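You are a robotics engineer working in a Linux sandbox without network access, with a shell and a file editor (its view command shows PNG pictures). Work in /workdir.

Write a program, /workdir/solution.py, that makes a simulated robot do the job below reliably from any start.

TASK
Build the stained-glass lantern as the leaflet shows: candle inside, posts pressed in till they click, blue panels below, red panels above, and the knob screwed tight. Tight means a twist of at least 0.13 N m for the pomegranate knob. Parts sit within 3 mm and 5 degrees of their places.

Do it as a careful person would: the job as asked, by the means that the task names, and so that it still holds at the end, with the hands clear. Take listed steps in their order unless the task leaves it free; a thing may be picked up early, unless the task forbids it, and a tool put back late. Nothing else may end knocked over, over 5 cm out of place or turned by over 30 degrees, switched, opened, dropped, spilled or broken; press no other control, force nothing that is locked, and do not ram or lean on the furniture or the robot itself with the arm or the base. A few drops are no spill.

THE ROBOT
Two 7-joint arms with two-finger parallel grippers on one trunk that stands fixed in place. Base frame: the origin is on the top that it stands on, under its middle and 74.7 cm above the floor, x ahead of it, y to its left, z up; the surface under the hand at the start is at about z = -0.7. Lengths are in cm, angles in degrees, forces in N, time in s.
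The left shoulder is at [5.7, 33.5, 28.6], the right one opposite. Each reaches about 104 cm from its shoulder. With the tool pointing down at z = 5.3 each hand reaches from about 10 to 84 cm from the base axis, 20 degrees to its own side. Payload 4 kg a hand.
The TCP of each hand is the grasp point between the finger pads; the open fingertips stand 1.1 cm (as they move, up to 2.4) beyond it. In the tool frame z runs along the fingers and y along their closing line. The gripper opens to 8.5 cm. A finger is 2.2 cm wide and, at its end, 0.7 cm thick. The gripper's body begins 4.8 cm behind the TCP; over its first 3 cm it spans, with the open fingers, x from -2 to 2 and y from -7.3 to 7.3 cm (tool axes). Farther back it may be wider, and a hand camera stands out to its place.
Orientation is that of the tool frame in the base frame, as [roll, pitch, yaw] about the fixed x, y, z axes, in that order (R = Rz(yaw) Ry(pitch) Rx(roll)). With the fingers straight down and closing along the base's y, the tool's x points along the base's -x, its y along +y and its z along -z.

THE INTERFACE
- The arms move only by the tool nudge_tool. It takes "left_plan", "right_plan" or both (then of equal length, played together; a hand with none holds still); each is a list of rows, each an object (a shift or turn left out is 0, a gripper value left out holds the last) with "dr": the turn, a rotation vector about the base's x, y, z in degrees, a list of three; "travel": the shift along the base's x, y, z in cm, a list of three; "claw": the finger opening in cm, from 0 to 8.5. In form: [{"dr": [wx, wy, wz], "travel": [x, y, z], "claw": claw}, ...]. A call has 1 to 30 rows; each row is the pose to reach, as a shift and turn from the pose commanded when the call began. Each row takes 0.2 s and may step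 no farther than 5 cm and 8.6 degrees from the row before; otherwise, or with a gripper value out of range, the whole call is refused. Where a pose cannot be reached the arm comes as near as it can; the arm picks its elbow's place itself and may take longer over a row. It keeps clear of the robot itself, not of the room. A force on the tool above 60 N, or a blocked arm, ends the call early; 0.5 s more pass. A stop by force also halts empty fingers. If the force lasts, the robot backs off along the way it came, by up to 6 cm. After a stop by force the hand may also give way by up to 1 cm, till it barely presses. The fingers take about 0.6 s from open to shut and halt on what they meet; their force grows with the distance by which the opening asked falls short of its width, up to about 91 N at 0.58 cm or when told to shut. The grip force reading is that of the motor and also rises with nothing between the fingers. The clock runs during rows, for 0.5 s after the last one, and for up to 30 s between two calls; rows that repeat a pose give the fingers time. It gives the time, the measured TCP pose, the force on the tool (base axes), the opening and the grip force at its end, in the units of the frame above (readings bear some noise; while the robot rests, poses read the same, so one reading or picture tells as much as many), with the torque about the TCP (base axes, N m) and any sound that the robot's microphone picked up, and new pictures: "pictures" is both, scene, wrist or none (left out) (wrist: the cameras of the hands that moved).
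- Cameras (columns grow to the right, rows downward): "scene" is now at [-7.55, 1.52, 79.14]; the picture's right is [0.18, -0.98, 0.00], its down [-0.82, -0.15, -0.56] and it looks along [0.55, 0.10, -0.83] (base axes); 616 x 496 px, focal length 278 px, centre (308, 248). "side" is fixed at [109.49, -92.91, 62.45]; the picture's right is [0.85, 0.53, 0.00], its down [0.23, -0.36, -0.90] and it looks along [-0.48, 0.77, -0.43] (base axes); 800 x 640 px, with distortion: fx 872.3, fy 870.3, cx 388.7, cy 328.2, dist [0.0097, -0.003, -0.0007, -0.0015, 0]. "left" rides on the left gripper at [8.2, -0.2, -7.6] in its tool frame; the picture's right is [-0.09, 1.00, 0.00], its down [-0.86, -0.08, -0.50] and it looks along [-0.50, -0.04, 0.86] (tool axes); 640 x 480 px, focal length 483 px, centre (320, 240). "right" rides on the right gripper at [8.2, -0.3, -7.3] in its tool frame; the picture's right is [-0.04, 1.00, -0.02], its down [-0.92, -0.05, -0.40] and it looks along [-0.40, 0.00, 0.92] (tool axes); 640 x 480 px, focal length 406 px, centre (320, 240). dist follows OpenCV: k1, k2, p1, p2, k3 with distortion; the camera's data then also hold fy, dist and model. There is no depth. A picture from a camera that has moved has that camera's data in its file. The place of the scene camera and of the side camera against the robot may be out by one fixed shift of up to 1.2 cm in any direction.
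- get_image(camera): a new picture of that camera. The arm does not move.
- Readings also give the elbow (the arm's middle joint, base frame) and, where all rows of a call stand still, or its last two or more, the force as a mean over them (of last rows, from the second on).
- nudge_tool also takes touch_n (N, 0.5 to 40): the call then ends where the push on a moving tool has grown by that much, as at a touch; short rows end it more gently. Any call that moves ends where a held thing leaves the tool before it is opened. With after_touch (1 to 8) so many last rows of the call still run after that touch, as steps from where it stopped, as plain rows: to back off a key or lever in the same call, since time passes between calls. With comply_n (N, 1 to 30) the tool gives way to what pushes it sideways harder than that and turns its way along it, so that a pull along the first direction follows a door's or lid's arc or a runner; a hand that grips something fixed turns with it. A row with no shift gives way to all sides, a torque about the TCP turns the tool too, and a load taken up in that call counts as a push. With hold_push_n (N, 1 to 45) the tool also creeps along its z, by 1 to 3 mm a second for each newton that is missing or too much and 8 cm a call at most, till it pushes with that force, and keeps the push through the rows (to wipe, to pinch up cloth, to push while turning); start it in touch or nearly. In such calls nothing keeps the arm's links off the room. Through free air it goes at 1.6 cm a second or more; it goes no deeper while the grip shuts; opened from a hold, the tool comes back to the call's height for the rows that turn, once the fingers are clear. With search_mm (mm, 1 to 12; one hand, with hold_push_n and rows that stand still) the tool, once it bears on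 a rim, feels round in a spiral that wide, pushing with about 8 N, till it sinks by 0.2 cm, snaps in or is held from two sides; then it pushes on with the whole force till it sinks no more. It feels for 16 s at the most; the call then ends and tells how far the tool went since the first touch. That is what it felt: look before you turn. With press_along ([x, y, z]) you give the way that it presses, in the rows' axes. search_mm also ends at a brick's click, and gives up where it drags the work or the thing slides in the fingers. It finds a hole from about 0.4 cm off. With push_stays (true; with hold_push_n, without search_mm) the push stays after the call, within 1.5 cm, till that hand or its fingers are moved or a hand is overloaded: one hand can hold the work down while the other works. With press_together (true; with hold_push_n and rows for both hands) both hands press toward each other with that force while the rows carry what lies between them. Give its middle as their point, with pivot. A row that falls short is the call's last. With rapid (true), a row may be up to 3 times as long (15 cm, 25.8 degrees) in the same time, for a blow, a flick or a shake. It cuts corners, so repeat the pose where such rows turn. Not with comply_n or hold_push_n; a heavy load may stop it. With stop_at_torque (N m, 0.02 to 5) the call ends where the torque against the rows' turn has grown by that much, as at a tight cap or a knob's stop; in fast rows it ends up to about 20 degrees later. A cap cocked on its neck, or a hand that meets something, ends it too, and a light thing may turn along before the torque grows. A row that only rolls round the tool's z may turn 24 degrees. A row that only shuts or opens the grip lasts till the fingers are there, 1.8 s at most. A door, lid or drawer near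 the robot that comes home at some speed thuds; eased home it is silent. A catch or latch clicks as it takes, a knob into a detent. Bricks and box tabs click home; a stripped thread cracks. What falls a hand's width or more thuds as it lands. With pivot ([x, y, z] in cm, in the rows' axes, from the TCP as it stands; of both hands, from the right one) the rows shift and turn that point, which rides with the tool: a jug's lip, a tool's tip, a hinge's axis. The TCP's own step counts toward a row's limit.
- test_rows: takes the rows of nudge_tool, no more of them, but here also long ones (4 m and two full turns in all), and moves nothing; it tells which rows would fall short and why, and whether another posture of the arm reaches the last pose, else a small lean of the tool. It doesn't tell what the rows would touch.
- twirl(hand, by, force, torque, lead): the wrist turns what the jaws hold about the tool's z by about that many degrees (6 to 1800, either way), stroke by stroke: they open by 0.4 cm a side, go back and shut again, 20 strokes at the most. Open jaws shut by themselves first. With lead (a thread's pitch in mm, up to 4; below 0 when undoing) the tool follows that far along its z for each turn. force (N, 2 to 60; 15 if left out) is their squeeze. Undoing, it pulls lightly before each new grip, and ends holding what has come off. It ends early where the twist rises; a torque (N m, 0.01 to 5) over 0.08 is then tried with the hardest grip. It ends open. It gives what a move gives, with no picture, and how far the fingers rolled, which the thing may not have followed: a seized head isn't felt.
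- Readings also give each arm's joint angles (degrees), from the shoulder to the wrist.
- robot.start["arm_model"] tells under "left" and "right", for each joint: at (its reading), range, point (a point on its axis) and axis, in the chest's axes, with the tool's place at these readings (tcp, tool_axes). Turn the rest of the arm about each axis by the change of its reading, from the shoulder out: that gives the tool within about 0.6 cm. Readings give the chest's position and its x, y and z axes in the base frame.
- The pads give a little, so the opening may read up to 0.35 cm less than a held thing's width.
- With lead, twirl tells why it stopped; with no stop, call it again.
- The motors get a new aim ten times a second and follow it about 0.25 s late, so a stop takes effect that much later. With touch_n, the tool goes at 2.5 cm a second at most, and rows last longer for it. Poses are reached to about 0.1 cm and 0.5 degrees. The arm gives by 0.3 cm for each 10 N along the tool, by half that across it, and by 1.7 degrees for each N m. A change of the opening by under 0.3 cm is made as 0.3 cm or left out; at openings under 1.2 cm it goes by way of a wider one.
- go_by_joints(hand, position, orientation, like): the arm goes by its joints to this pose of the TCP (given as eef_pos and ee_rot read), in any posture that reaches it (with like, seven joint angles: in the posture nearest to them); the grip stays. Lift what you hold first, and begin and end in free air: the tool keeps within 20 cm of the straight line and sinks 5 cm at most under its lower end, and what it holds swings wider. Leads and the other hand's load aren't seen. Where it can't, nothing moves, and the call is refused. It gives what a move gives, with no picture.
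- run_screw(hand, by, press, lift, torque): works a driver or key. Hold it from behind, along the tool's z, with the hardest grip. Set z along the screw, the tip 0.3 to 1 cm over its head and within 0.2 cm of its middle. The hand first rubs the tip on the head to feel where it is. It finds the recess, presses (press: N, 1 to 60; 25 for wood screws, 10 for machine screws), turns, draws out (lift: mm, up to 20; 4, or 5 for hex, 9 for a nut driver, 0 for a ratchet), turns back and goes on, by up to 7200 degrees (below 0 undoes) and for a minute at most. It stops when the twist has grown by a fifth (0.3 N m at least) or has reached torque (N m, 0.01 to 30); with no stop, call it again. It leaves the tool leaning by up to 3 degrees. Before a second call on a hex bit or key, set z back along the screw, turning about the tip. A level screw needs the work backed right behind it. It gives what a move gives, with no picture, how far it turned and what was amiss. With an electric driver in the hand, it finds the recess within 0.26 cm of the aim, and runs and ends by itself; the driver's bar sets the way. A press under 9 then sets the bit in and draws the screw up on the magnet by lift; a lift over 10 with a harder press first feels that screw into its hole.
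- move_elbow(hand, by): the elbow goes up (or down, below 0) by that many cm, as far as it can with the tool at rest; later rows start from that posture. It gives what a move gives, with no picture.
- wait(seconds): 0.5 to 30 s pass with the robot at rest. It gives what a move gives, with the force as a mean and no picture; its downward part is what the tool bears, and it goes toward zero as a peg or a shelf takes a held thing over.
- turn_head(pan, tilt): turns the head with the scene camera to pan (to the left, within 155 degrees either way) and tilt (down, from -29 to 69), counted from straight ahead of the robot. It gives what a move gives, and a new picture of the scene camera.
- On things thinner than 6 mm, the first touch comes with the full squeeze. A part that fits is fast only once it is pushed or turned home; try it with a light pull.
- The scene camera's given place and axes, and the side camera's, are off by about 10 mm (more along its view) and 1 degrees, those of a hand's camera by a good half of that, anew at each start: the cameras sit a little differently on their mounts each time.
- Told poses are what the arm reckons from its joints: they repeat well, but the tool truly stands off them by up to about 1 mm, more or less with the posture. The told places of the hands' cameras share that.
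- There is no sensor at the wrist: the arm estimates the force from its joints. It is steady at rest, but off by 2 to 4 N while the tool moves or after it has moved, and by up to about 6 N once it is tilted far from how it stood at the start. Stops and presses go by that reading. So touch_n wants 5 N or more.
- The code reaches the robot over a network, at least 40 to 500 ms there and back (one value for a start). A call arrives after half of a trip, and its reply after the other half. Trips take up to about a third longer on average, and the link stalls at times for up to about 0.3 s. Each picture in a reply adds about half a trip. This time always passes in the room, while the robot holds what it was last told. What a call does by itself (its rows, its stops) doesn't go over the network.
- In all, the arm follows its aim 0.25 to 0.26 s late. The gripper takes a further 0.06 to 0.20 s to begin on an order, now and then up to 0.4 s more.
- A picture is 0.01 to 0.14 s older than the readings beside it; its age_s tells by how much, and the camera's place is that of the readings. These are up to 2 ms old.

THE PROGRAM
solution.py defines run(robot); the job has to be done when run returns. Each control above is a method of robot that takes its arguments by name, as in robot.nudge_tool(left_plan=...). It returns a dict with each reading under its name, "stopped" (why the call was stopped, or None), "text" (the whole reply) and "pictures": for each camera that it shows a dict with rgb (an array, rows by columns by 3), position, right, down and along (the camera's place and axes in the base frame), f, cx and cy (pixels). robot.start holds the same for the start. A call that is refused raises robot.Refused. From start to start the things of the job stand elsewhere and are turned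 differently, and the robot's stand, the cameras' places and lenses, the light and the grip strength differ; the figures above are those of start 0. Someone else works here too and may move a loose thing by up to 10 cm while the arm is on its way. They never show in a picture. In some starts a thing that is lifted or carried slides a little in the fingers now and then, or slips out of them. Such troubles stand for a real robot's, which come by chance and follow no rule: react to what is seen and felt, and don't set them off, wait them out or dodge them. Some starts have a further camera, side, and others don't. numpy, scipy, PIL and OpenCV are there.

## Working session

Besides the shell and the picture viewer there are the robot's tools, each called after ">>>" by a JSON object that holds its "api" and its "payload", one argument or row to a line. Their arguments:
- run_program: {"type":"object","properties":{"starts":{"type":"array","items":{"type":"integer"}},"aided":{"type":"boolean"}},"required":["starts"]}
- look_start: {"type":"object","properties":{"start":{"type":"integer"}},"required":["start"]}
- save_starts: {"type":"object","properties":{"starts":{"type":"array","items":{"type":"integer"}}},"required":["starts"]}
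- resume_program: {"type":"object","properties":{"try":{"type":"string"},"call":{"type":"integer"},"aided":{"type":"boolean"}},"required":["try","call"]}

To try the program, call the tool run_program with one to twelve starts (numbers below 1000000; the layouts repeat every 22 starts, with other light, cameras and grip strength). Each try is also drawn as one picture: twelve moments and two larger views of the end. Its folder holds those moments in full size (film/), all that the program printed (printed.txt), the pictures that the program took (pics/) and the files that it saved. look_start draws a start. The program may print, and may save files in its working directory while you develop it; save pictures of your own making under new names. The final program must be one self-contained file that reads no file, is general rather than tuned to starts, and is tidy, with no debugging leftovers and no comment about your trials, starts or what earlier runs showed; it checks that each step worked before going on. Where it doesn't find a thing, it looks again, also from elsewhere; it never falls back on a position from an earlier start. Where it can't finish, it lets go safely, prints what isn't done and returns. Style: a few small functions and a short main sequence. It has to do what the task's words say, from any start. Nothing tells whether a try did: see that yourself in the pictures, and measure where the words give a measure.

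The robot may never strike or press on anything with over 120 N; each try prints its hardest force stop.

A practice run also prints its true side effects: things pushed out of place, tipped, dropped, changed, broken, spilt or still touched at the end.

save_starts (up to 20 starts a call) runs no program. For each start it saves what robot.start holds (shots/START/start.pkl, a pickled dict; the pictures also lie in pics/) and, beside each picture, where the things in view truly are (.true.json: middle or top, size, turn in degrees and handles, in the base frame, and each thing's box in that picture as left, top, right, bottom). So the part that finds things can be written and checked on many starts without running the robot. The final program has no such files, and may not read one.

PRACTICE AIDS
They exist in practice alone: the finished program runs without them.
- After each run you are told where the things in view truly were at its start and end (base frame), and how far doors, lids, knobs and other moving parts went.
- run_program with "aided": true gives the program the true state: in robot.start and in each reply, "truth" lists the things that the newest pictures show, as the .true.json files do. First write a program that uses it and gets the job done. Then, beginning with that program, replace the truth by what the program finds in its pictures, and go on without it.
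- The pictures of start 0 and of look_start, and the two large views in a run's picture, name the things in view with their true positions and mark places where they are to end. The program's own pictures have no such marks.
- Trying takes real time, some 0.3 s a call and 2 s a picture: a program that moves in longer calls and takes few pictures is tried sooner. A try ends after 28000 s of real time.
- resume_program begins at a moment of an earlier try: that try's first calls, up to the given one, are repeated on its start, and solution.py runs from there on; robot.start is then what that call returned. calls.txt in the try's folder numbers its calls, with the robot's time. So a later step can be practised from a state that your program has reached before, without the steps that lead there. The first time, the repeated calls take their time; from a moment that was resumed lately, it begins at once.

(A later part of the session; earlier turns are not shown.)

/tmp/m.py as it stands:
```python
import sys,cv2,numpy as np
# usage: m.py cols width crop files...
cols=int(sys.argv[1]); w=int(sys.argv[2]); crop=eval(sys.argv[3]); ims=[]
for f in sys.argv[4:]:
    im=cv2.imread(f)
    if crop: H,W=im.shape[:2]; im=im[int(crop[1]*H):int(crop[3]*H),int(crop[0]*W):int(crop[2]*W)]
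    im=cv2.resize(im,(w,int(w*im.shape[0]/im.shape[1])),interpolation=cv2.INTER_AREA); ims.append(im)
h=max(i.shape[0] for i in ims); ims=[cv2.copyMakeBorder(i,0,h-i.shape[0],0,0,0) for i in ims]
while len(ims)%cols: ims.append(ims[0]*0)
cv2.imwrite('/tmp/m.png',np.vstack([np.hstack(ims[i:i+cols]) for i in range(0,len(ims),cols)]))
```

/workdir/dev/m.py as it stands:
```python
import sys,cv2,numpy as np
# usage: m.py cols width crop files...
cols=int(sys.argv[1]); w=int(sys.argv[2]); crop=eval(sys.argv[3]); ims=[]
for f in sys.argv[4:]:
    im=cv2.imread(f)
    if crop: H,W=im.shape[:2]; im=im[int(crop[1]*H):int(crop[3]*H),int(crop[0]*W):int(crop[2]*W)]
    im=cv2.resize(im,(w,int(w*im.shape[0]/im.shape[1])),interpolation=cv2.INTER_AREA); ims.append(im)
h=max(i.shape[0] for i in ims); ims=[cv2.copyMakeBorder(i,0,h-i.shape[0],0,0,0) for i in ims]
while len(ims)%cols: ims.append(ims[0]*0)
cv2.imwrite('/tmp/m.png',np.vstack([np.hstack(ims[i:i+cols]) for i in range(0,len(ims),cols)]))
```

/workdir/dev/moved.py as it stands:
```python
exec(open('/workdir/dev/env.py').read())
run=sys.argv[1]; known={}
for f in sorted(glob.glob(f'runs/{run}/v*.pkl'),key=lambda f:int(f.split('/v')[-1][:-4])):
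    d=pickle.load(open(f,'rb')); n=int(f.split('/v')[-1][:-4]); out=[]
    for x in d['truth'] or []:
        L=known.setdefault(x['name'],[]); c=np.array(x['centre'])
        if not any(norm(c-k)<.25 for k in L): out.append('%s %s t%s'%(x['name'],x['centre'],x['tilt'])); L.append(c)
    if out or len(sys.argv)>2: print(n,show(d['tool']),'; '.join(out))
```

```bash
cd /workdir; cat src/40_arm.py src/50_table.py
```

```text
# ---------------------------------------------------------------- arms

PLAIN_POSTURE = [-22, 19, 0, 66, 0, 95, 32]  # either arm's joint angles at home with the elbow up


class Arm:
    """One arm with its gripper and hand camera."""

    def __init__(self, robot, name):
        self.robot, self.name, self.side = robot, name, 1 if name == "left" else -1
        model = robot.start["arm_model"][name]
        shoulder, elbow, wrist = np.array(model["point"])[[1, 3, 5]]
        self.shoulder = shoulder + robot.start["chest position"]
        self.links = norm(elbow - shoulder), norm(wrist - elbow), norm(model["tcp"] - wrist)
        self.home = yawed(170 * self.side, (48, 50 * self.side, 40)) @ DOWN
        self.heard = ""
        self.read(robot.start)
        self.held = None  # a held thing has its pose in the tool frame
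        self.told_mount = inv(self.pose) @ camera_pose(robot.start["pictures"][name])
        self.mount, self.wood = self.told_mount.copy(), np.zeros(3)  # all views share these, so they change in place

    def read(self, reply):
        self.reply, self.width, self.torque = reply, reply[self.name + "_grip_width"], reply[self.name + "_moment"][2]
        self.joints = reply[self.name + "_joint angles"]
        self.heard += str(reply.get("heard") or "")
        turn = Rotation.from_euler("xyz", reply[self.name + "_ee_rot"], degrees=True)
        self.pose = pose(reply[self.name + "_eef_pos"], turn.as_rotvec(degrees=True))

    def look(self):
        picture = self.robot.get_image(camera=self.name)["pictures"][self.name]
        return View(picture, camera_pose(picture) @ inv(self.told_mount), self.mount, self.wood).mask_out(fingers(self.width))

    def look_from(self, T, **options):
        self.move(T, **options)
        return self.look()

    def over(self, position, yaw):
        """The tool pose that puts the camera at this place, looking straight down."""
        return yawed(yaw + 90, position) @ pose(turn=(180, 0, 0)) @ inv(self.mount)

    def wrist(self, T):
        """The wrist's place as seen from the shoulder."""
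        return T[:3, 3] - self.links[2] * T[:3, 2] - self.shoulder

    def angles(self, T):
        """The tool's lean (a rotation vector), its yaw, and that yaw counted from the wrist's mid-range."""
        lean = swing(-UP, T[:3, 2])
        middle = heading(self.wrist(T)) + 175 * self.side
        twist = (heading(-(pose(turn=-lean) @ T)[:3, 0]) - middle + 180) % 360 - 180
        return lean, middle + twist, twist

    def reaches(self, T, spare=0.0):
        wrist, (upper, lower, _) = self.wrist(T), self.links
        span = norm(wrist)
        if not 25.5 + spare < span < upper + lower - 1.6 - spare or T[2, 2] > -0.55 or T[1, 3] * self.side < -26:
            return False
        droop = np.degrees(np.arccos((lower ** 2 + span ** 2 - upper ** 2) / (2 * lower * span)))
        forearm = apply(pose(turn=droop * unit(np.cross(UP, wrist))), unit(wrist))
        bend = norm(swing(forearm, T[:3, 2]))
        return 22 + 4 * spare < bend < 114 - 4 * spare and abs(self.angles(T)[2]) < 150 - 15 * spare

    def line(self, A, B, step=4.5):
        """Poses from A to B, turning the way round that the wrist allows."""
        (lean0, yaw0, _), (lean1, yaw1, _) = self.angles(A), self.angles(B)
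        shift = B[:3, 3] - A[:3, 3]
        n = int(max(norm(shift) / step, (abs(yaw1 - yaw0) + norm(lean1 - lean0)) / 8)) + 1
        return [pose(A[:3, 3] + t * shift, lean0 + t * (lean1 - lean0)) @ yawed(yaw0 + t * (yaw1 - yaw0)) @ DOWN
                for t in np.arange(1, n + 1) / n]

    def route(self, A, B, heights, width, held):
        """Poses that lead up from A, across everything in the way and down to B; none if out of reach."""
        points = hand_points(round(width, 1))
        if held:
            points = np.r_[points, apply(held.pose, held.kind.shape.points)]

        def clear_level(T):
            return T[2, 3] - heights.gap(heights.travel, apply(T, points))

        def lifted(T, level):
            return raised(T, max(0, level - T[2, 3]))

        def leg(A, B):
            level = max(map(clear_level, [A] + self.line(A, B, 1.5)))
            up, down = lifted(A, level), lifted(B, level)
            return self.line(A, up) + [up] + self.line(up, down) + [down] + self.line(down, B)

        handy = self.shoulder + (28, 16 * self.side, 0)
        nearer = [pose((handy - T[:3, 3]) * [share, share, 0]) @ T for share, T in product((0.4, 0.7), (B, A))]
        detours = [[]] + [[lifted(T, clear_level(T))] for T in nearer]
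        if held and A[2, 3] < clear_level(A):  # a part is not carried higher than need be
            low = list(takewhile(lambda T: clear_level(T) < clear_level(A) + 3, self.line(A, B, 2)))
            detours.insert(0, [raised(T, clear_level(T) - T[2, 3]) for T in low[-2:-1]])
        ways = (sum(map(leg, [A] + via, via + [B]), []) for via in detours)
        return next((way for way in ways if all(self.reaches(T, -0.3) for T in way)), [])

    def follow(self, poses, claw=None, **options):
        """Goes through the poses and tells whether it got to the last one."""
        poses = [self.pose] + poses
        for i in range(1, len(poses), 30):
            rows = [dict(travel=shift.tolist(), dr=turn.tolist(), **({} if claw is None else {"claw": float(claw)}))
                    for shift, turn in (change(poses[i - 1], T) for T in poses[i:i + 30])]
            self.read(self.robot.nudge_tool(**{self.name + "_plan": rows}, **options))
            if self.held and ("left the tool" in self.reply["text"] or self.width < 0.15):
                self.held = None
                raise Trouble(f"a part slipped from the {self.name} hand")
            if self.reply["stopped"] or not near(poses[i + len(rows) - 1], self.pose, 1, 3):
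                return False
        return True

    def move(self, T, step=4.5, **options):
        return self.follow(self.line(self.pose, T, step) + [T, T], **options)

    def travel(self, T, heights, claw=None):
        """Goes over the things on the table to T. If its joints run out on the way, it unwinds and tries again."""
        for _ in range(2):
            way = self.route(self.pose, T, heights, claw or self.width, self.held)
            if way and self.follow(way + [T, T], claw):
                return
            if way and self.reply["stopped"]:
                break
            self.unwind()
        raise Trouble(f"the {self.name} arm could not get to {T[:3, 3].round()}")

    def lower(self, T, height):
        """Lowers the tool onto T from this height, slowly at both ends, till it touches; gives the height left."""
        levels = [height]
        while levels[-1] > -0.7:
            levels.append(levels[-1] - (0.5 if 1 < levels[-1] < height - 2 else 0.18))
        self.follow([raised(T, level) for level in levels], touch_n=6)
        return (self.pose - T)[2, 3]

    def grip(self, claw):
        self.follow([self.pose] * 2, claw)

    def roll_to(self, angle):
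        """Turns the wrist's last joint to this angle."""
        turn = self.side * (angle - self.joints[6])
        self.follow([self.pose @ yawed(a) for a in np.linspace(0, turn, int(abs(turn) / 8) + 2)])

    def unwind(self):
        """Rises, turns the wrist to the middle of its range, goes home and takes a plain posture there."""
        self.move(raised(self.pose, self.home[2, 3] - self.pose[2, 3]))
        self.roll_to(0)
        self.move(self.home)
        if abs(self.joints[2]) > 25 and self.pose[2, 3] > self.home[2, 3] - 5:
            turn = Rotation.from_matrix(self.home[:3, :3]).as_euler("xyz", degrees=True)
            with suppress(self.robot.Refused):
                self.read(self.robot.go_by_joints(hand=self.name, position=self.home[:3, 3].tolist(),
                                                  orientation=turn.tolist(), like=PLAIN_POSTURE))


# ---------------------------------------------------------------- what is on the table

STEPS = ("base", "candle", "post", "blue panel", "rail", "red panel", "frame", "roof", "knob")
CERTAIN, SURE, LIKELY, DOUBTFUL = 0.7, 0.62, 0.56, 0.5  # how well a part that is looked for has to fit
SEEN = 0.42  # how well the lantern has to fit
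LEFT_PARTS, RIGHT_PARTS = ("post", "frame", "roof", "candle", "knob"), ("blue panel", "red panel", "rail")
ROUND_PARTS = ("candle", "knob")


class Table:
    """Where the lantern, the loose parts and the fixtures are."""

    def __init__(self, base, size, arms):
        self.kinds, self.size, self.level, self.base = kit(size), size, base[2, 3], base
        self.loose, self.built = [Thing(self.kinds["base"], base)], []  # built parts have poses in the base's frame
        self.fastened = np.eye(4)  # the seat, in the base's frame, where a part was last pressed or screwed home
        self.fixtures = [Thing(self.kinds["pedestal"], pose((*arm.shoulder[:2], self.level))) for arm in arms]

    def things(self):
        return [Thing(part.kind, self.base @ part.pose) for part in self.built] + self.loose + self.fixtures

    def heights(self, without=None):
        return Heights([thing for thing in self.things() if thing is not without], self.level)

    def build_in(self, part, seat):
        self.loose.remove(part)
        self.built.append(Thing(part.kind, inv(self.base) @ seat))

    def free_seats(self, kind):
        filled = [part.pose for part in self.built if part.kind is kind]
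        return [self.base @ T for T in kind.seats if not any(near(T, P, 1, 360) for P in filled)]

    def to_do(self):
        return [kind for kind in map(self.kinds.get, STEPS) if self.free_seats(kind)]

    def missing(self, kind):
        return len(self.free_seats(kind)) - sum(part.kind is kind for part in self.loose)

    def taken(self, part):
        """Whether something else is at the part's middle."""
        name = part.kind.name
        margin = 0 if name == "knob" or "panel" in name and part.fallen else 0.35
        return any(thing.kind.shape.distance(apply(inv(thing.pose), [part.middle]))[0] < margin
                   or "panel" in name and norm(thing.middle - part.middle) < 1.4 for thing in self.things())

    def printed(self, part):
        """Whether the part would be where the leaflet stands, whose pictures can be mistaken for parts."""
        return any((abs(apply(inv(thing.pose), part.middle)[:2]) < thing.kind.shape.points.max(0)[:2]).all()
                   for thing in self.fixtures if thing.kind.name == "leaflet")

    def neighbours(self, parts):
        """The loose parts, other than posts, that lie close to these, and then those close to them."""
        queue = list(parts)
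        for part in queue:
            gaps = {other: part.kind.shape.distance(apply(inv(part.pose), other.points)).min() for other in self.loose}
            for other in sorted(gaps, key=gaps.get):
                if gaps[other] < 3 and other not in queue and other.kind.name != "post":
                    queue.append(other)
                    yield other

    def resting(self, kind, turn=UPRIGHT, height=0.0):
        T = pose(turn=turn)
        return raised(T, self.level + height * self.size - apply(T, kind.shape.points)[:, 2].min())

    def depths(self, points):
        """How far the points lie under the top of the table or of a board."""
        under = points * [1, 1, 0] + (self.level + BOARD / 2) * UP
        on_board = sum(board.kind.shape.distance(apply(inv(board.pose), under)) < -0.2 for board in self.boards())
        return self.level + BOARD * self.size * on_board - points[:, 2]

    def settled(self, kind, T):
        """A pose that is almost on the table or a board put onto it, and made level if it almost is."""
        axis = max(np.r_[T[:3, :3].T, -T[:3, :3].T], key=last)
        almost = axis[2] > 0.999 or kind.name == "knob" and T[2, 2] > 0.95
        level = placed(pose(turn=swing(axis, UP)) @ T, T[:3, 3]) if almost else T
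        depth = self.depths(apply(level, kind.shape.points)).max()
        return raised(level, depth) if -0.15 < depth < 0.6 else T

    def room_for(self, part):
        """A function that tells how much room the part would have round it at a pose, less a little for the way there."""
        others = cKDTree(np.vstack([thing.points for thing in self.things() if thing is not part and thing not in self.boards()]))
        return lambda T: min(others.query(apply(T, part.kind.shape.skin[::100]))[0].min(), 8) - 0.05 * norm((T - part.pose)[:2, 3])

    def free_places(self, part, turn=UPRIGHT, yaws=(0, 90), step=4):
        """Poses for a part on flat and empty ground, those with the most room round them first."""
        heights, rest, places = self.heights(part), self.resting(part.kind, turn), []
        for x, y, yaw in product(range(26, 59, step), range(-40, 41, step), yaws):
            T = yawed(yaw, (x, y, 0)) @ rest
            cells = heights.cells(apply(T, part.kind.shape.skin[::5]))
            ground = heights.close[cells].min()
            if heights.roomy[cells].max() < min(ground + 0.1, self.level + 1):
                places.append(raised(T, ground - self.level))
        return sorted(places, key=self.room_for(part), reverse=True)

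    def screened(self, part, T):
        """A part's shape as its neighbours hide it at this pose."""
        close = [thing for thing in self.things()
                 if norm((thing.pose - T)[:2, 3]) < (35 if thing in self.fixtures else 9 + thing.middle[2] - self.level)]
        return part.kind.shape.behind([(thing.kind.shape, inv(T) @ thing.pose) for thing in close if thing is not part])

    def hidden(self, part, camera):
        """Whether its neighbours hide much of the part from a camera."""
        eye = apply(inv(part.pose), camera[:3, 3])
        return len(self.screened(part, part.pose).visible(eye)) <= 0.55 * len(part.kind.shape.visible(eye))

    def in_sight(self, part, views):
        """Whether at least two of the views show most of the part, and not all of them edge-on."""
        cameras = [view.camera for view in views if view.shows(part.points) and not self.hidden(part, view.camera)]
        slants = [abs(unit((camera - part.pose)[:3, 3]) @ part.pose[:3, 1]) for camera in cameras]
        return len(cameras) > 1 and ("panel" not in part.kind.name or max(slants) > 0.12)

    def boards(self):
        return [thing for thing in self.fixtures if "board" in thing.kind.name]

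    def refit(self, part, views, poses=(), reaches=(5, 4, 3, 2)):
        """A part as the views show it, starting from its own or from these poses, and how well it fits."""
        fits = []
        for T in poses or [part.pose]:
            doubt = part.kind.doubt if abs(T[2, 2]) > 0.999 else FREE
            for stage in (reaches, [2]):  # what hides the part changes as the fit moves it
                T, score = fit(self.screened(part, self.settled(part.kind, T)), T, views, doubt, stage)
            if part.kind.name in ROUND_PARTS:  # their y axis can be taken as level
                T = T @ yawed(heading(T[2]))
            seen = Thing(part.kind, self.settled(part.kind, T))
            sunk = np.mean(self.depths(seen.points) > 0.3)
            fits.append((seen, score + allowance(seen) - off_colour(seen, views) - 0.3 * sunk))
        return max(fits, key=last)

    def refit_lantern(self, views, poses=(), added=()):
        """Tells how well the views show the lantern, about where it stood or at one of these poses."""
        shape = joined([(part.kind.shape, part.pose) for part in [*self.built, *added]])
        fits = (fit(shape, pose(d) @ T, views, (.5, .5, 0, 0, 0, 2)) for T, d in product([self.base, *poses], NUDGES))
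        T, score = max(fits, key=last)
        if score > SEEN:
            self.base = max(T @ QUARTERS, key=lambda T: T[:3, 0] @ self.base[:3, 0])
        return score

    def find_lantern(self, views):
        """Tells whether the lantern's place is known, after looking for it elsewhere if need be."""
        base = self.kinds["base"]
        if not self.built or sum(view.shows(Thing(base, self.base).points) for view in views) < 2 or self.refit_lantern(views) > SEEN:
            return True
        poses = [T for guess in self.guesses(base, views, [UPRIGHT], [0]) for T in guess.pose @ QUARTERS]
        return self.refit_lantern(views, poses) > 0.8 * SEEN

    def find_fixture(self, name, views, side):
        """Adds a fixture that stands to this side of the base."""
        kind = self.kinds[name]
        poses = candidates(kind.shape, self.resting(kind), views, np.arange(-45, 45, 1.5), 99)
        poses = [T for T in poses if (T - self.base)[:2, 3] @ side > 12][:14]
        fits = [fit(kind.shape, T, views, (1, 2, 0, 0, 0, 1), (30, 20, 12, 8, 5, 3, 2)) for T in poses]
        self.fixtures += [Thing(kind, T) for T, score in sorted(fits, key=last)[-1:] if score > 0.3]

    def guesses(self, kind, views, turns, heights):
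        """Parts of this kind wherever the views suggest one, resting in one of these ways."""
        poses, count = [], 50 if kind.name in ("rail", "knob") else 4 * self.missing(kind) + 6
        for rest in (self.resting(kind, *way) for way in product(turns, heights)):
            radius = norm(apply(rest, kind.shape.points)[:, :2], axis=1).max()
            alike = sum(np.allclose(rest[2], (rest @ turn)[2]) for turn in kind.turns)
            poses += candidates(kind.shape, rest, views, np.arange(0, 360 / alike, 17 / radius), count, kind.name in ("post", "knob"))
        return [Thing(kind, T) for T in poses if abs(T[1, 3]) < 65]

    def find(self, guesses, views, standards=(SURE, DOUBTFUL)):
        """Adds missing parts from the best guesses. Guesses that fall short are shifted, tipped and tried again."""
        def possible(part):
            return self.missing(part.kind) > 0 and not self.taken(part) and not self.printed(part) and self.in_sight(part, views)

        fits = []
        for enough in standards:
            fits += [self.refit(guess, views) for guess in filter(possible, guesses)]
            unsure = []
            for part, score in sorted((found for found in fits if found[1] > 0.2), key=last, reverse=True):
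                if score > enough and possible(part):
                    part.redness, part.doubtful = redness(part, views), score < SURE
                    self.loose.append(part)
                elif len(unsure) < 8 and not any(near(part.pose, other.pose, 1.5, 360) for other in unsure) and possible(part):
                    unsure.append(part)
            guesses = [guess for part in unsure if part.pose[2, 3] < self.level + 6 for guess in part.variations()]

    def sort_panels(self):
        blue, red = self.kinds["blue panel"], self.kinds["red panel"]
        panels = sorted((part for part in self.loose if part.kind in (blue, red)), key=lambda part: part.redness)
        blues = max(sum(part.redness < 0 for part in panels), len(panels) - len(self.free_seats(red)))
        for i, part in enumerate(panels):
            part.kind = blue if i < min(blues, len(self.free_seats(blue))) else red

    def take_stock(self, left, right):
        self.find_fixture("leaflet", left[6:] + right, (-1, 0))
        self.find_fixture("post board", left, (0, 1))
        self.find_fixture("panel board", right, (0, -1))
        for name in LEFT_PARTS + RIGHT_PARTS:
            views, turns = left if name in LEFT_PARTS else right, [UPRIGHT, FALLEN] if name == "rail" else [UPRIGHT]
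            self.find(self.guesses(self.kinds[name], views, turns, [BOARD] if name == "post" else [0, BOARD]), views)
        self.sort_panels()

    def refresh(self, views):
        """Fits the things in sight anew, and forgets the loose parts that are no longer where they were."""
        for board in [board for board in self.boards() if self.in_sight(board, views)]:
            board.pose = fit(board.kind.shape, board.pose, views, (1, 1, 0, 0, 0, 1), (12, 8, 5, 3, 2))[0]
        for part in [part for part in self.loose if self.in_sight(part, views)]:
            seen, score = self.refit(part, views)
            part.pose = seen.pose
            if score < 0.45:
                self.loose.remove(part)

    def search(self, views, standards):
        """Looks for the missing parts: standing, fallen, or left in or on their seats."""
        due = self.to_do()[0]
        guesses = [Thing(due, raised(seat, h)) for seat in self.free_seats(due) for h in np.arange(0, due.entry + 0.3, 0.4)]
        for kind in [kind for kind in self.to_do() if self.missing(kind) > 0]:
            guesses += self.guesses(kind, views, [UPRIGHT], (0, BOARD, 1.7))
            guesses += self.guesses(kind, views, kind.falls[:1], (0, BOARD, 1.2, 1.7, 2.2, 2.7))
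        self.find(guesses, views, standards)
        self.sort_panels()

    def review(self, views, standards):
        """After a mishap, finds the parts again. One that sits right and needs no more force is built."""
        due = self.to_do()[0]
        self.refresh(views)
        self.search(views, standards)
        for part, seat in product(self.loose, self.free_seats(due)):
            fits = any(near(T, seat, 0.28, 2.5) for T in part.pose @ due.turns)
            fast = due.name not in ("post", "knob") or near(self.base @ self.fastened, seat, 1, 360)
            if part.kind is due and due.name != "base" and fits and fast:
                self.build_in(part, seat)
```

```bash
cd /workdir; awk '$1>=340 && $1<=410' runs/039_start128/log.txt | cut -c1-220 | head -120; ls runs/039_start128 | head -30; ls runs/039_start128/film; python dev/moved.py 039_start128
```

```text
342 1172   fit inspect 0.75 d[ 0.    0.03 -0.65] r[ 0.6 -0.1  0.1] [0.72 0.72 0.72]
342 1173   plan right blue panel SEAT grasp [0.00 0.00 4.00] y180.0 t0.0 open 2.5 from [68.73 -17.90 3.54] y-89.3 t4.9 to [44.49 2.32 5.65] y-90.4 t0.0
344 1178     r  {'touch_n': 7} [69.13, -17.94, 7.53] F [-2.1, 0.8, 0.9] M -0.09 w 2.48 0.0 
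345 1179     r  {} [69.12, -17.94, 7.55] F [-2.7, 0.7, 1.5] M -0.11 w 0.48 51.7 
346 1180     r  {} [69.12, -17.94, 7.55] F [-2.8, 0.6, 1.6] M -0.09 w 0.48 51.7 
350 1196      true in hand [-0.   -0.01  0.01] tilt 1
352 1198      true in hand [ 0.02 -0.01  0.01] tilt 0
352 1198   TROUBLE in sight the lantern is not where it was
352 1198   fit sight 0.63 d[ 0.   -0.    0.25] r[ 0. -0. -0.] [0.62 0.57 0.56]
352 1198   fit sight 0.32 d[-0.13  0.18  0.  ] r[0.  0.  1.2] [0.27 0.27 0.25]
359 1226    seen in hand 0.73 blue panel d[ 0.03  0.13 -0.55] r[ 0.1 -0.3 -0.1]
360 1233   fit examine 0.73 d[-2.36  0.13  0.38] r[ 0.  41.7 -0.2] [0.73 0.73 0.73]
364 1252     r  {'touch_n': 6} [69.13, -17.95, 7.3] F [-1.3, 0.8, 1.4] M -0.05 w 0.48 51.7 
364 1252    left [ 0.01 -0.02 -0.8 ] of 2.0
365 1254     r  {} [69.16, -17.95, 7.19] F [-1.3, 1.0, 0.0] M 0.0 w 2.48 0.1 
366 1255   TROUBLE in carry_out the lantern is not where it was
366 1255   TROUBLE in advance the lantern is not where it was
366 1255 PRINT Looking again: the lantern is not where it was
397 1368   lantern True 0.59 110 [49.48 3.65 -0.54] y1.0 t0.0
409 1546   review [372, 374, 376, 378, 380, 382, 384, 386, 388, 390, 392, 394, 399, 401, 403, 405, 407, 409] missing {'red panel': 3} base [49.48 3.65 -0.54] y1.0 t0.0 [('rail', '[27.75 -26.13 0.35] y177.3 t6.1')]
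calls.txt
film
film.png
h359.pkl
h559.pkl
log.txt
o077_inspect.jpg
o079_inspect.jpg
o090_inspect.jpg
o092_inspect.jpg
o100_sight.jpg
o102_sight.jpg
o108_check_seat.jpg
o110_check_seat.jpg
o112_inspect.jpg
o114_inspect.jpg
o122_sight.jpg
o124_sight.jpg
o133_check_seat.jpg
o135_check_seat.jpg
o137_inspect.jpg
o139_inspect.jpg
o147_sight.jpg
o149_sight.jpg
o158_check_seat.jpg
o160_check_seat.jpg
o162_inspect.jpg
o164_inspect.jpg
o172_sight.jpg
o174_sight.jpg
00_0s.png
01_65s.png
02_111s.png
03_213s.png
04_301s.png
05_470s.png
06_664s.png
07_1003s.png
08_1197s.png
09_1490s.png
10_1739s.png
11_2049s.png
9 [27.07 53.82 37.36] yaw -0.8 tilt 154.0 lantern base [56.0, -0.1, 0.9] t0; lantern candle [39.7, 31.1, 2.7] t0; blue lattice panel [68.5, -18.5, 3.5] t0; red lattice panel [63.1, -18.6, 3.5] t0; cross rail [39.0, -21.0, 0.0] t0; blue lattice panel [68.6, -31.6, 3.5] t0; red lattice panel [55.5, -19.9, 3.5] t0; cross rail [39.2, -39.7, 0.0] t90; blue lattice panel [63.3, -31.6, 3.5] t0; red lattice panel [50.5, -17.5, 3.5] t0; cross rail [48.8, -42.5, 0.0] t0; blue lattice panel [59.9, -30.7, 3.5] t0; red lattice panel [54.2, -31.3, 3.5] t0; cross rail [37.1, -32.1, 0.4] t5; top frame [60.3, 25.8, 0.8] t0; lantern roof [63.6, 43.8, 3.3] t0
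90 [32.61 30.25 13.00] yaw -96.7 tilt 170.3 lantern base [49.9, 1.9, 0.9] t0
100 [50.84 2.64 10.32] yaw -29.7 tilt 169.7 lantern candle [50.5, 2.8, 7.8] t0
102 [50.25 1.85 8.80] yaw -29.9 tilt 169.8 lantern candle [49.9, 2.0, 6.3] t0
108 [47.94 -5.02 13.64] yaw -29.7 tilt 170.2 lantern candle [49.9, 1.9, 3.3] t1
158 [54.83 -0.15 24.53] yaw 0.2 tilt 179.7 lantern base [49.8, 2.2, 0.9] t0; lantern candle [49.8, 2.2, 3.3] t0
208 [44.61 0.13 24.49] yaw -0.8 tilt 179.5 lantern base [49.5, 2.3, 0.9] t0; lantern candle [49.5, 2.3, 3.3] t0
228 [22.69 -58.43 37.94] yaw -6.3 tilt 150.4 blue lattice panel [68.7, -17.9, 3.5] t5
281 [55.24 2.92 27.32] yaw 89.3 tilt 179.9 blue lattice panel [55.2, 3.1, 23.3] t0
283 [54.51 2.13 25.86] yaw 89.8 tilt 179.6 blue lattice panel [54.5, 2.3, 21.8] t0
290 [61.55 2.14 17.67] yaw 89.8 tilt 179.9 blue lattice panel [54.5, 2.3, 5.7] t0
304 [50.34 8.05 27.28] yaw -0.7 tilt 179.5 blue lattice panel [50.3, 8.0, 23.3] t0
306 [49.64 7.22 25.74] yaw -0.7 tilt 179.8 blue lattice panel [49.6, 7.2, 21.8] t0
313 [49.39 5.22 25.64] yaw -0.1 tilt 164.8 blue lattice panel [49.5, 7.2, 5.7] t0
327 [50.16 -1.96 27.23] yaw -0.6 tilt 179.7 blue lattice panel [50.2, -2.0, 23.2] t0
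329 [49.45 -2.74 25.85] yaw -0.6 tilt 179.8 blue lattice panel [49.5, -2.7, 21.8] t0
336 [49.36 -9.74 17.59] yaw -0.1 tilt 179.7 blue lattice panel [49.5, -2.7, 5.7] t0
350 [45.17 3.03 27.32] yaw 89.7 tilt 179.5 lantern base [49.3, 3.7, 0.9] t0; lantern candle [49.3, 3.7, 3.3] t0; blue lattice panel [45.2, 3.1, 23.3] t1; red lattice panel [54.6, -12.2, 5.6] t8; blue lattice panel [54.3, 3.8, 5.7] t0; red lattice panel [35.9, -24.1, 2.2] t94; cross rail [37.2, -39.7, 0.0] t90; blue lattice panel [49.2, 8.7, 5.7] t0; red lattice panel [35.4, -19.3, 2.2] t89; blue lattice panel [49.5, -1.3, 5.7] t0; red lattice panel [38.5, -32.0, 1.1] t90; cross rail [27.6, -26.2, 0.0] t0
352 [44.51 2.29 25.92] yaw 89.2 tilt 179.6 blue lattice panel [44.5, 2.3, 21.9] t0
357 [44.02 9.87 47.60] yaw -0.2 tilt 134.7 blue lattice panel [44.0, 0.4, 31.6] t45
372 [27.29 54.50 36.88] yaw -0.9 tilt 153.3 blue lattice panel [71.3, -17.9, -0.3] t90
557 [47.17 -17.13 43.43] yaw 0.0 tilt 135.3 red lattice panel [36.1, -29.5, 1.7] t93; red lattice panel [44.1, -0.2, 32.0] t49
575 [53.93 -31.00 16.08] yaw -0.0 tilt 179.9 red lattice panel [54.6, -31.1, 0.6] t106
```

```bash
cd /workdir; awk '$1>=318 && $1<=345' runs/039_start128/log.txt | cut -c1-220; sed -n '330,356p' runs/039_start128/calls.txt | cut -c1-250; ls runs/039_start128 | grep -E "^o3[2-5]"; ls runs/039_start128/pics | head -3;  ls runs/039_start128/pics | wc -l
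```

```text
319 1117   fit inspect 0.84 d[-0.03  0.01  0.05] r[-0.  0.  0.] [0.84 0.84 0.84]
319 1118   plan right blue panel SEAT grasp [0.00 0.00 4.00] y180.0 t0.0 open 2.5 from [59.91 -30.70 3.54] y-92.7 t0.0 to [49.47 -2.73 5.65] y179.7 t0.0
321 1123     r  {'touch_n': 7} [59.9, -30.73, 7.53] F [-0.3, 0.7, 0.2] M -0.14 w 2.52 0.1 
322 1125     r  {} [59.9, -30.73, 7.54] F [-0.1, 0.8, 0.2] M -0.15 w 0.48 51.8 
323 1126     r  {} [59.9, -30.73, 7.54] F [-0.2, 0.5, 0.2] M -0.15 w 0.48 51.8 
327 1136      true in hand [-0.03  0.03 -0.03] tilt 0
329 1137      true in hand [-0.04 -0.05 -0.05] tilt 0
329 1138   fit sight 0.50 d[ 0.   -0.    0.25] r[ 0. -0. -0.] [0.5  0.5  0.46]
329 1138   fit sight 0.69 d[0.02 0.02 0.  ] r[-0. -0. -0.] [0.69 0.69 0.69]
331 1149     r  {'touch_n': 6} [49.5, -2.71, 14.28] F [-1.2, 0.8, -0.8] M 0.07 w 0.48 51.7 
332 1154     r  {'touch_n': 6} [49.5, -2.7, 9.7] F [-1.9, -0.1, 0.4] M 0.04 w 0.48 51.6 stopped in row 15: touch
332 1154    left [0.04 0.01 0.04] of 15.3
333 1156     r  {} [49.5, -2.71, 9.69] F [-1.4, 0.0, -0.7] M 0.04 w 2.48 0.0 
338 1163   fit check_seat 0.67 d[-0.03 -0.01  0.  ] r[ 0.  -0.  -0.1] [0.67 0.38 0.36]
338 1163   fit check_seat 0.57 d[0.   0.01 0.01] r[ 0.1  0.2 -0.1] 
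338 1163 ADVANCE blue panel [-31  20 -14  65   5  95  28] [ 51  42  20  70 -14  70 -31]
342 1172   fit inspect 0.75 d[ 0.    0.03 -0.65] r[ 0.6 -0.1  0.1] [0.72 0.72 0.72]
342 1173   plan right blue panel SEAT grasp [0.00 0.00 4.00] y180.0 t0.0 open 2.5 from [68.73 -17.90 3.54] y-89.3 t4.9 to [44.49 2.32 5.65] y-90.4 t0.0
344 1178     r  {'touch_n': 7} [69.13, -17.94, 7.53] F [-2.1, 0.8, 0.9] M -0.09 w 2.48 0.0 
345 1179     r  {} [69.12, -17.94, 7.55] F [-2.7, 0.7, 1.5] M -0.11 w 0.48 51.7 
330 688.3 s nudge_tool
331 695.0 s nudge_tool
332 698.4 s nudge_tool
333 699.7 s nudge_tool
334 701.5 s nudge_tool
335 704.4 s nudge_tool
336 704.5 s get_image
337 707.2 s nudge_tool
338 707.2 s get_image
339 713.7 s nudge_tool
340 713.8 s get_image
341 716.2 s nudge_tool
342 716.3 s get_image
343 720.6 s nudge_tool
344 723.6 s nudge_tool
345 724.8 s nudge_tool
346 725.7 s nudge_tool
347 728.0 s nudge_tool
348 733.6 s nudge_tool
349 734.8 s nudge_tool
350 734.9 s get_image
351 736.1 s nudge_tool
352 736.1 s get_image
353 738.8 s nudge_tool
354 744.0 s nudge_tool
355 747.6 s nudge_tool
356 748.8 s nudge_tool
o327_sight.jpg
o329_sight.jpg
o336_check_seat.jpg
o338_check_seat.jpg
o340_inspect.jpg
o342_inspect.jpg
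o350_sight.jpg
o352_sight.jpg
o357_examine.jpg
o359_examine.jpg
000_left.json
000_left.png
000_right.json
634
```

```bash
cd /workdir; python dev/m.py 3 560 None runs/039_start128/o3[3-5]*.jpg
```

```text
(no output)
```

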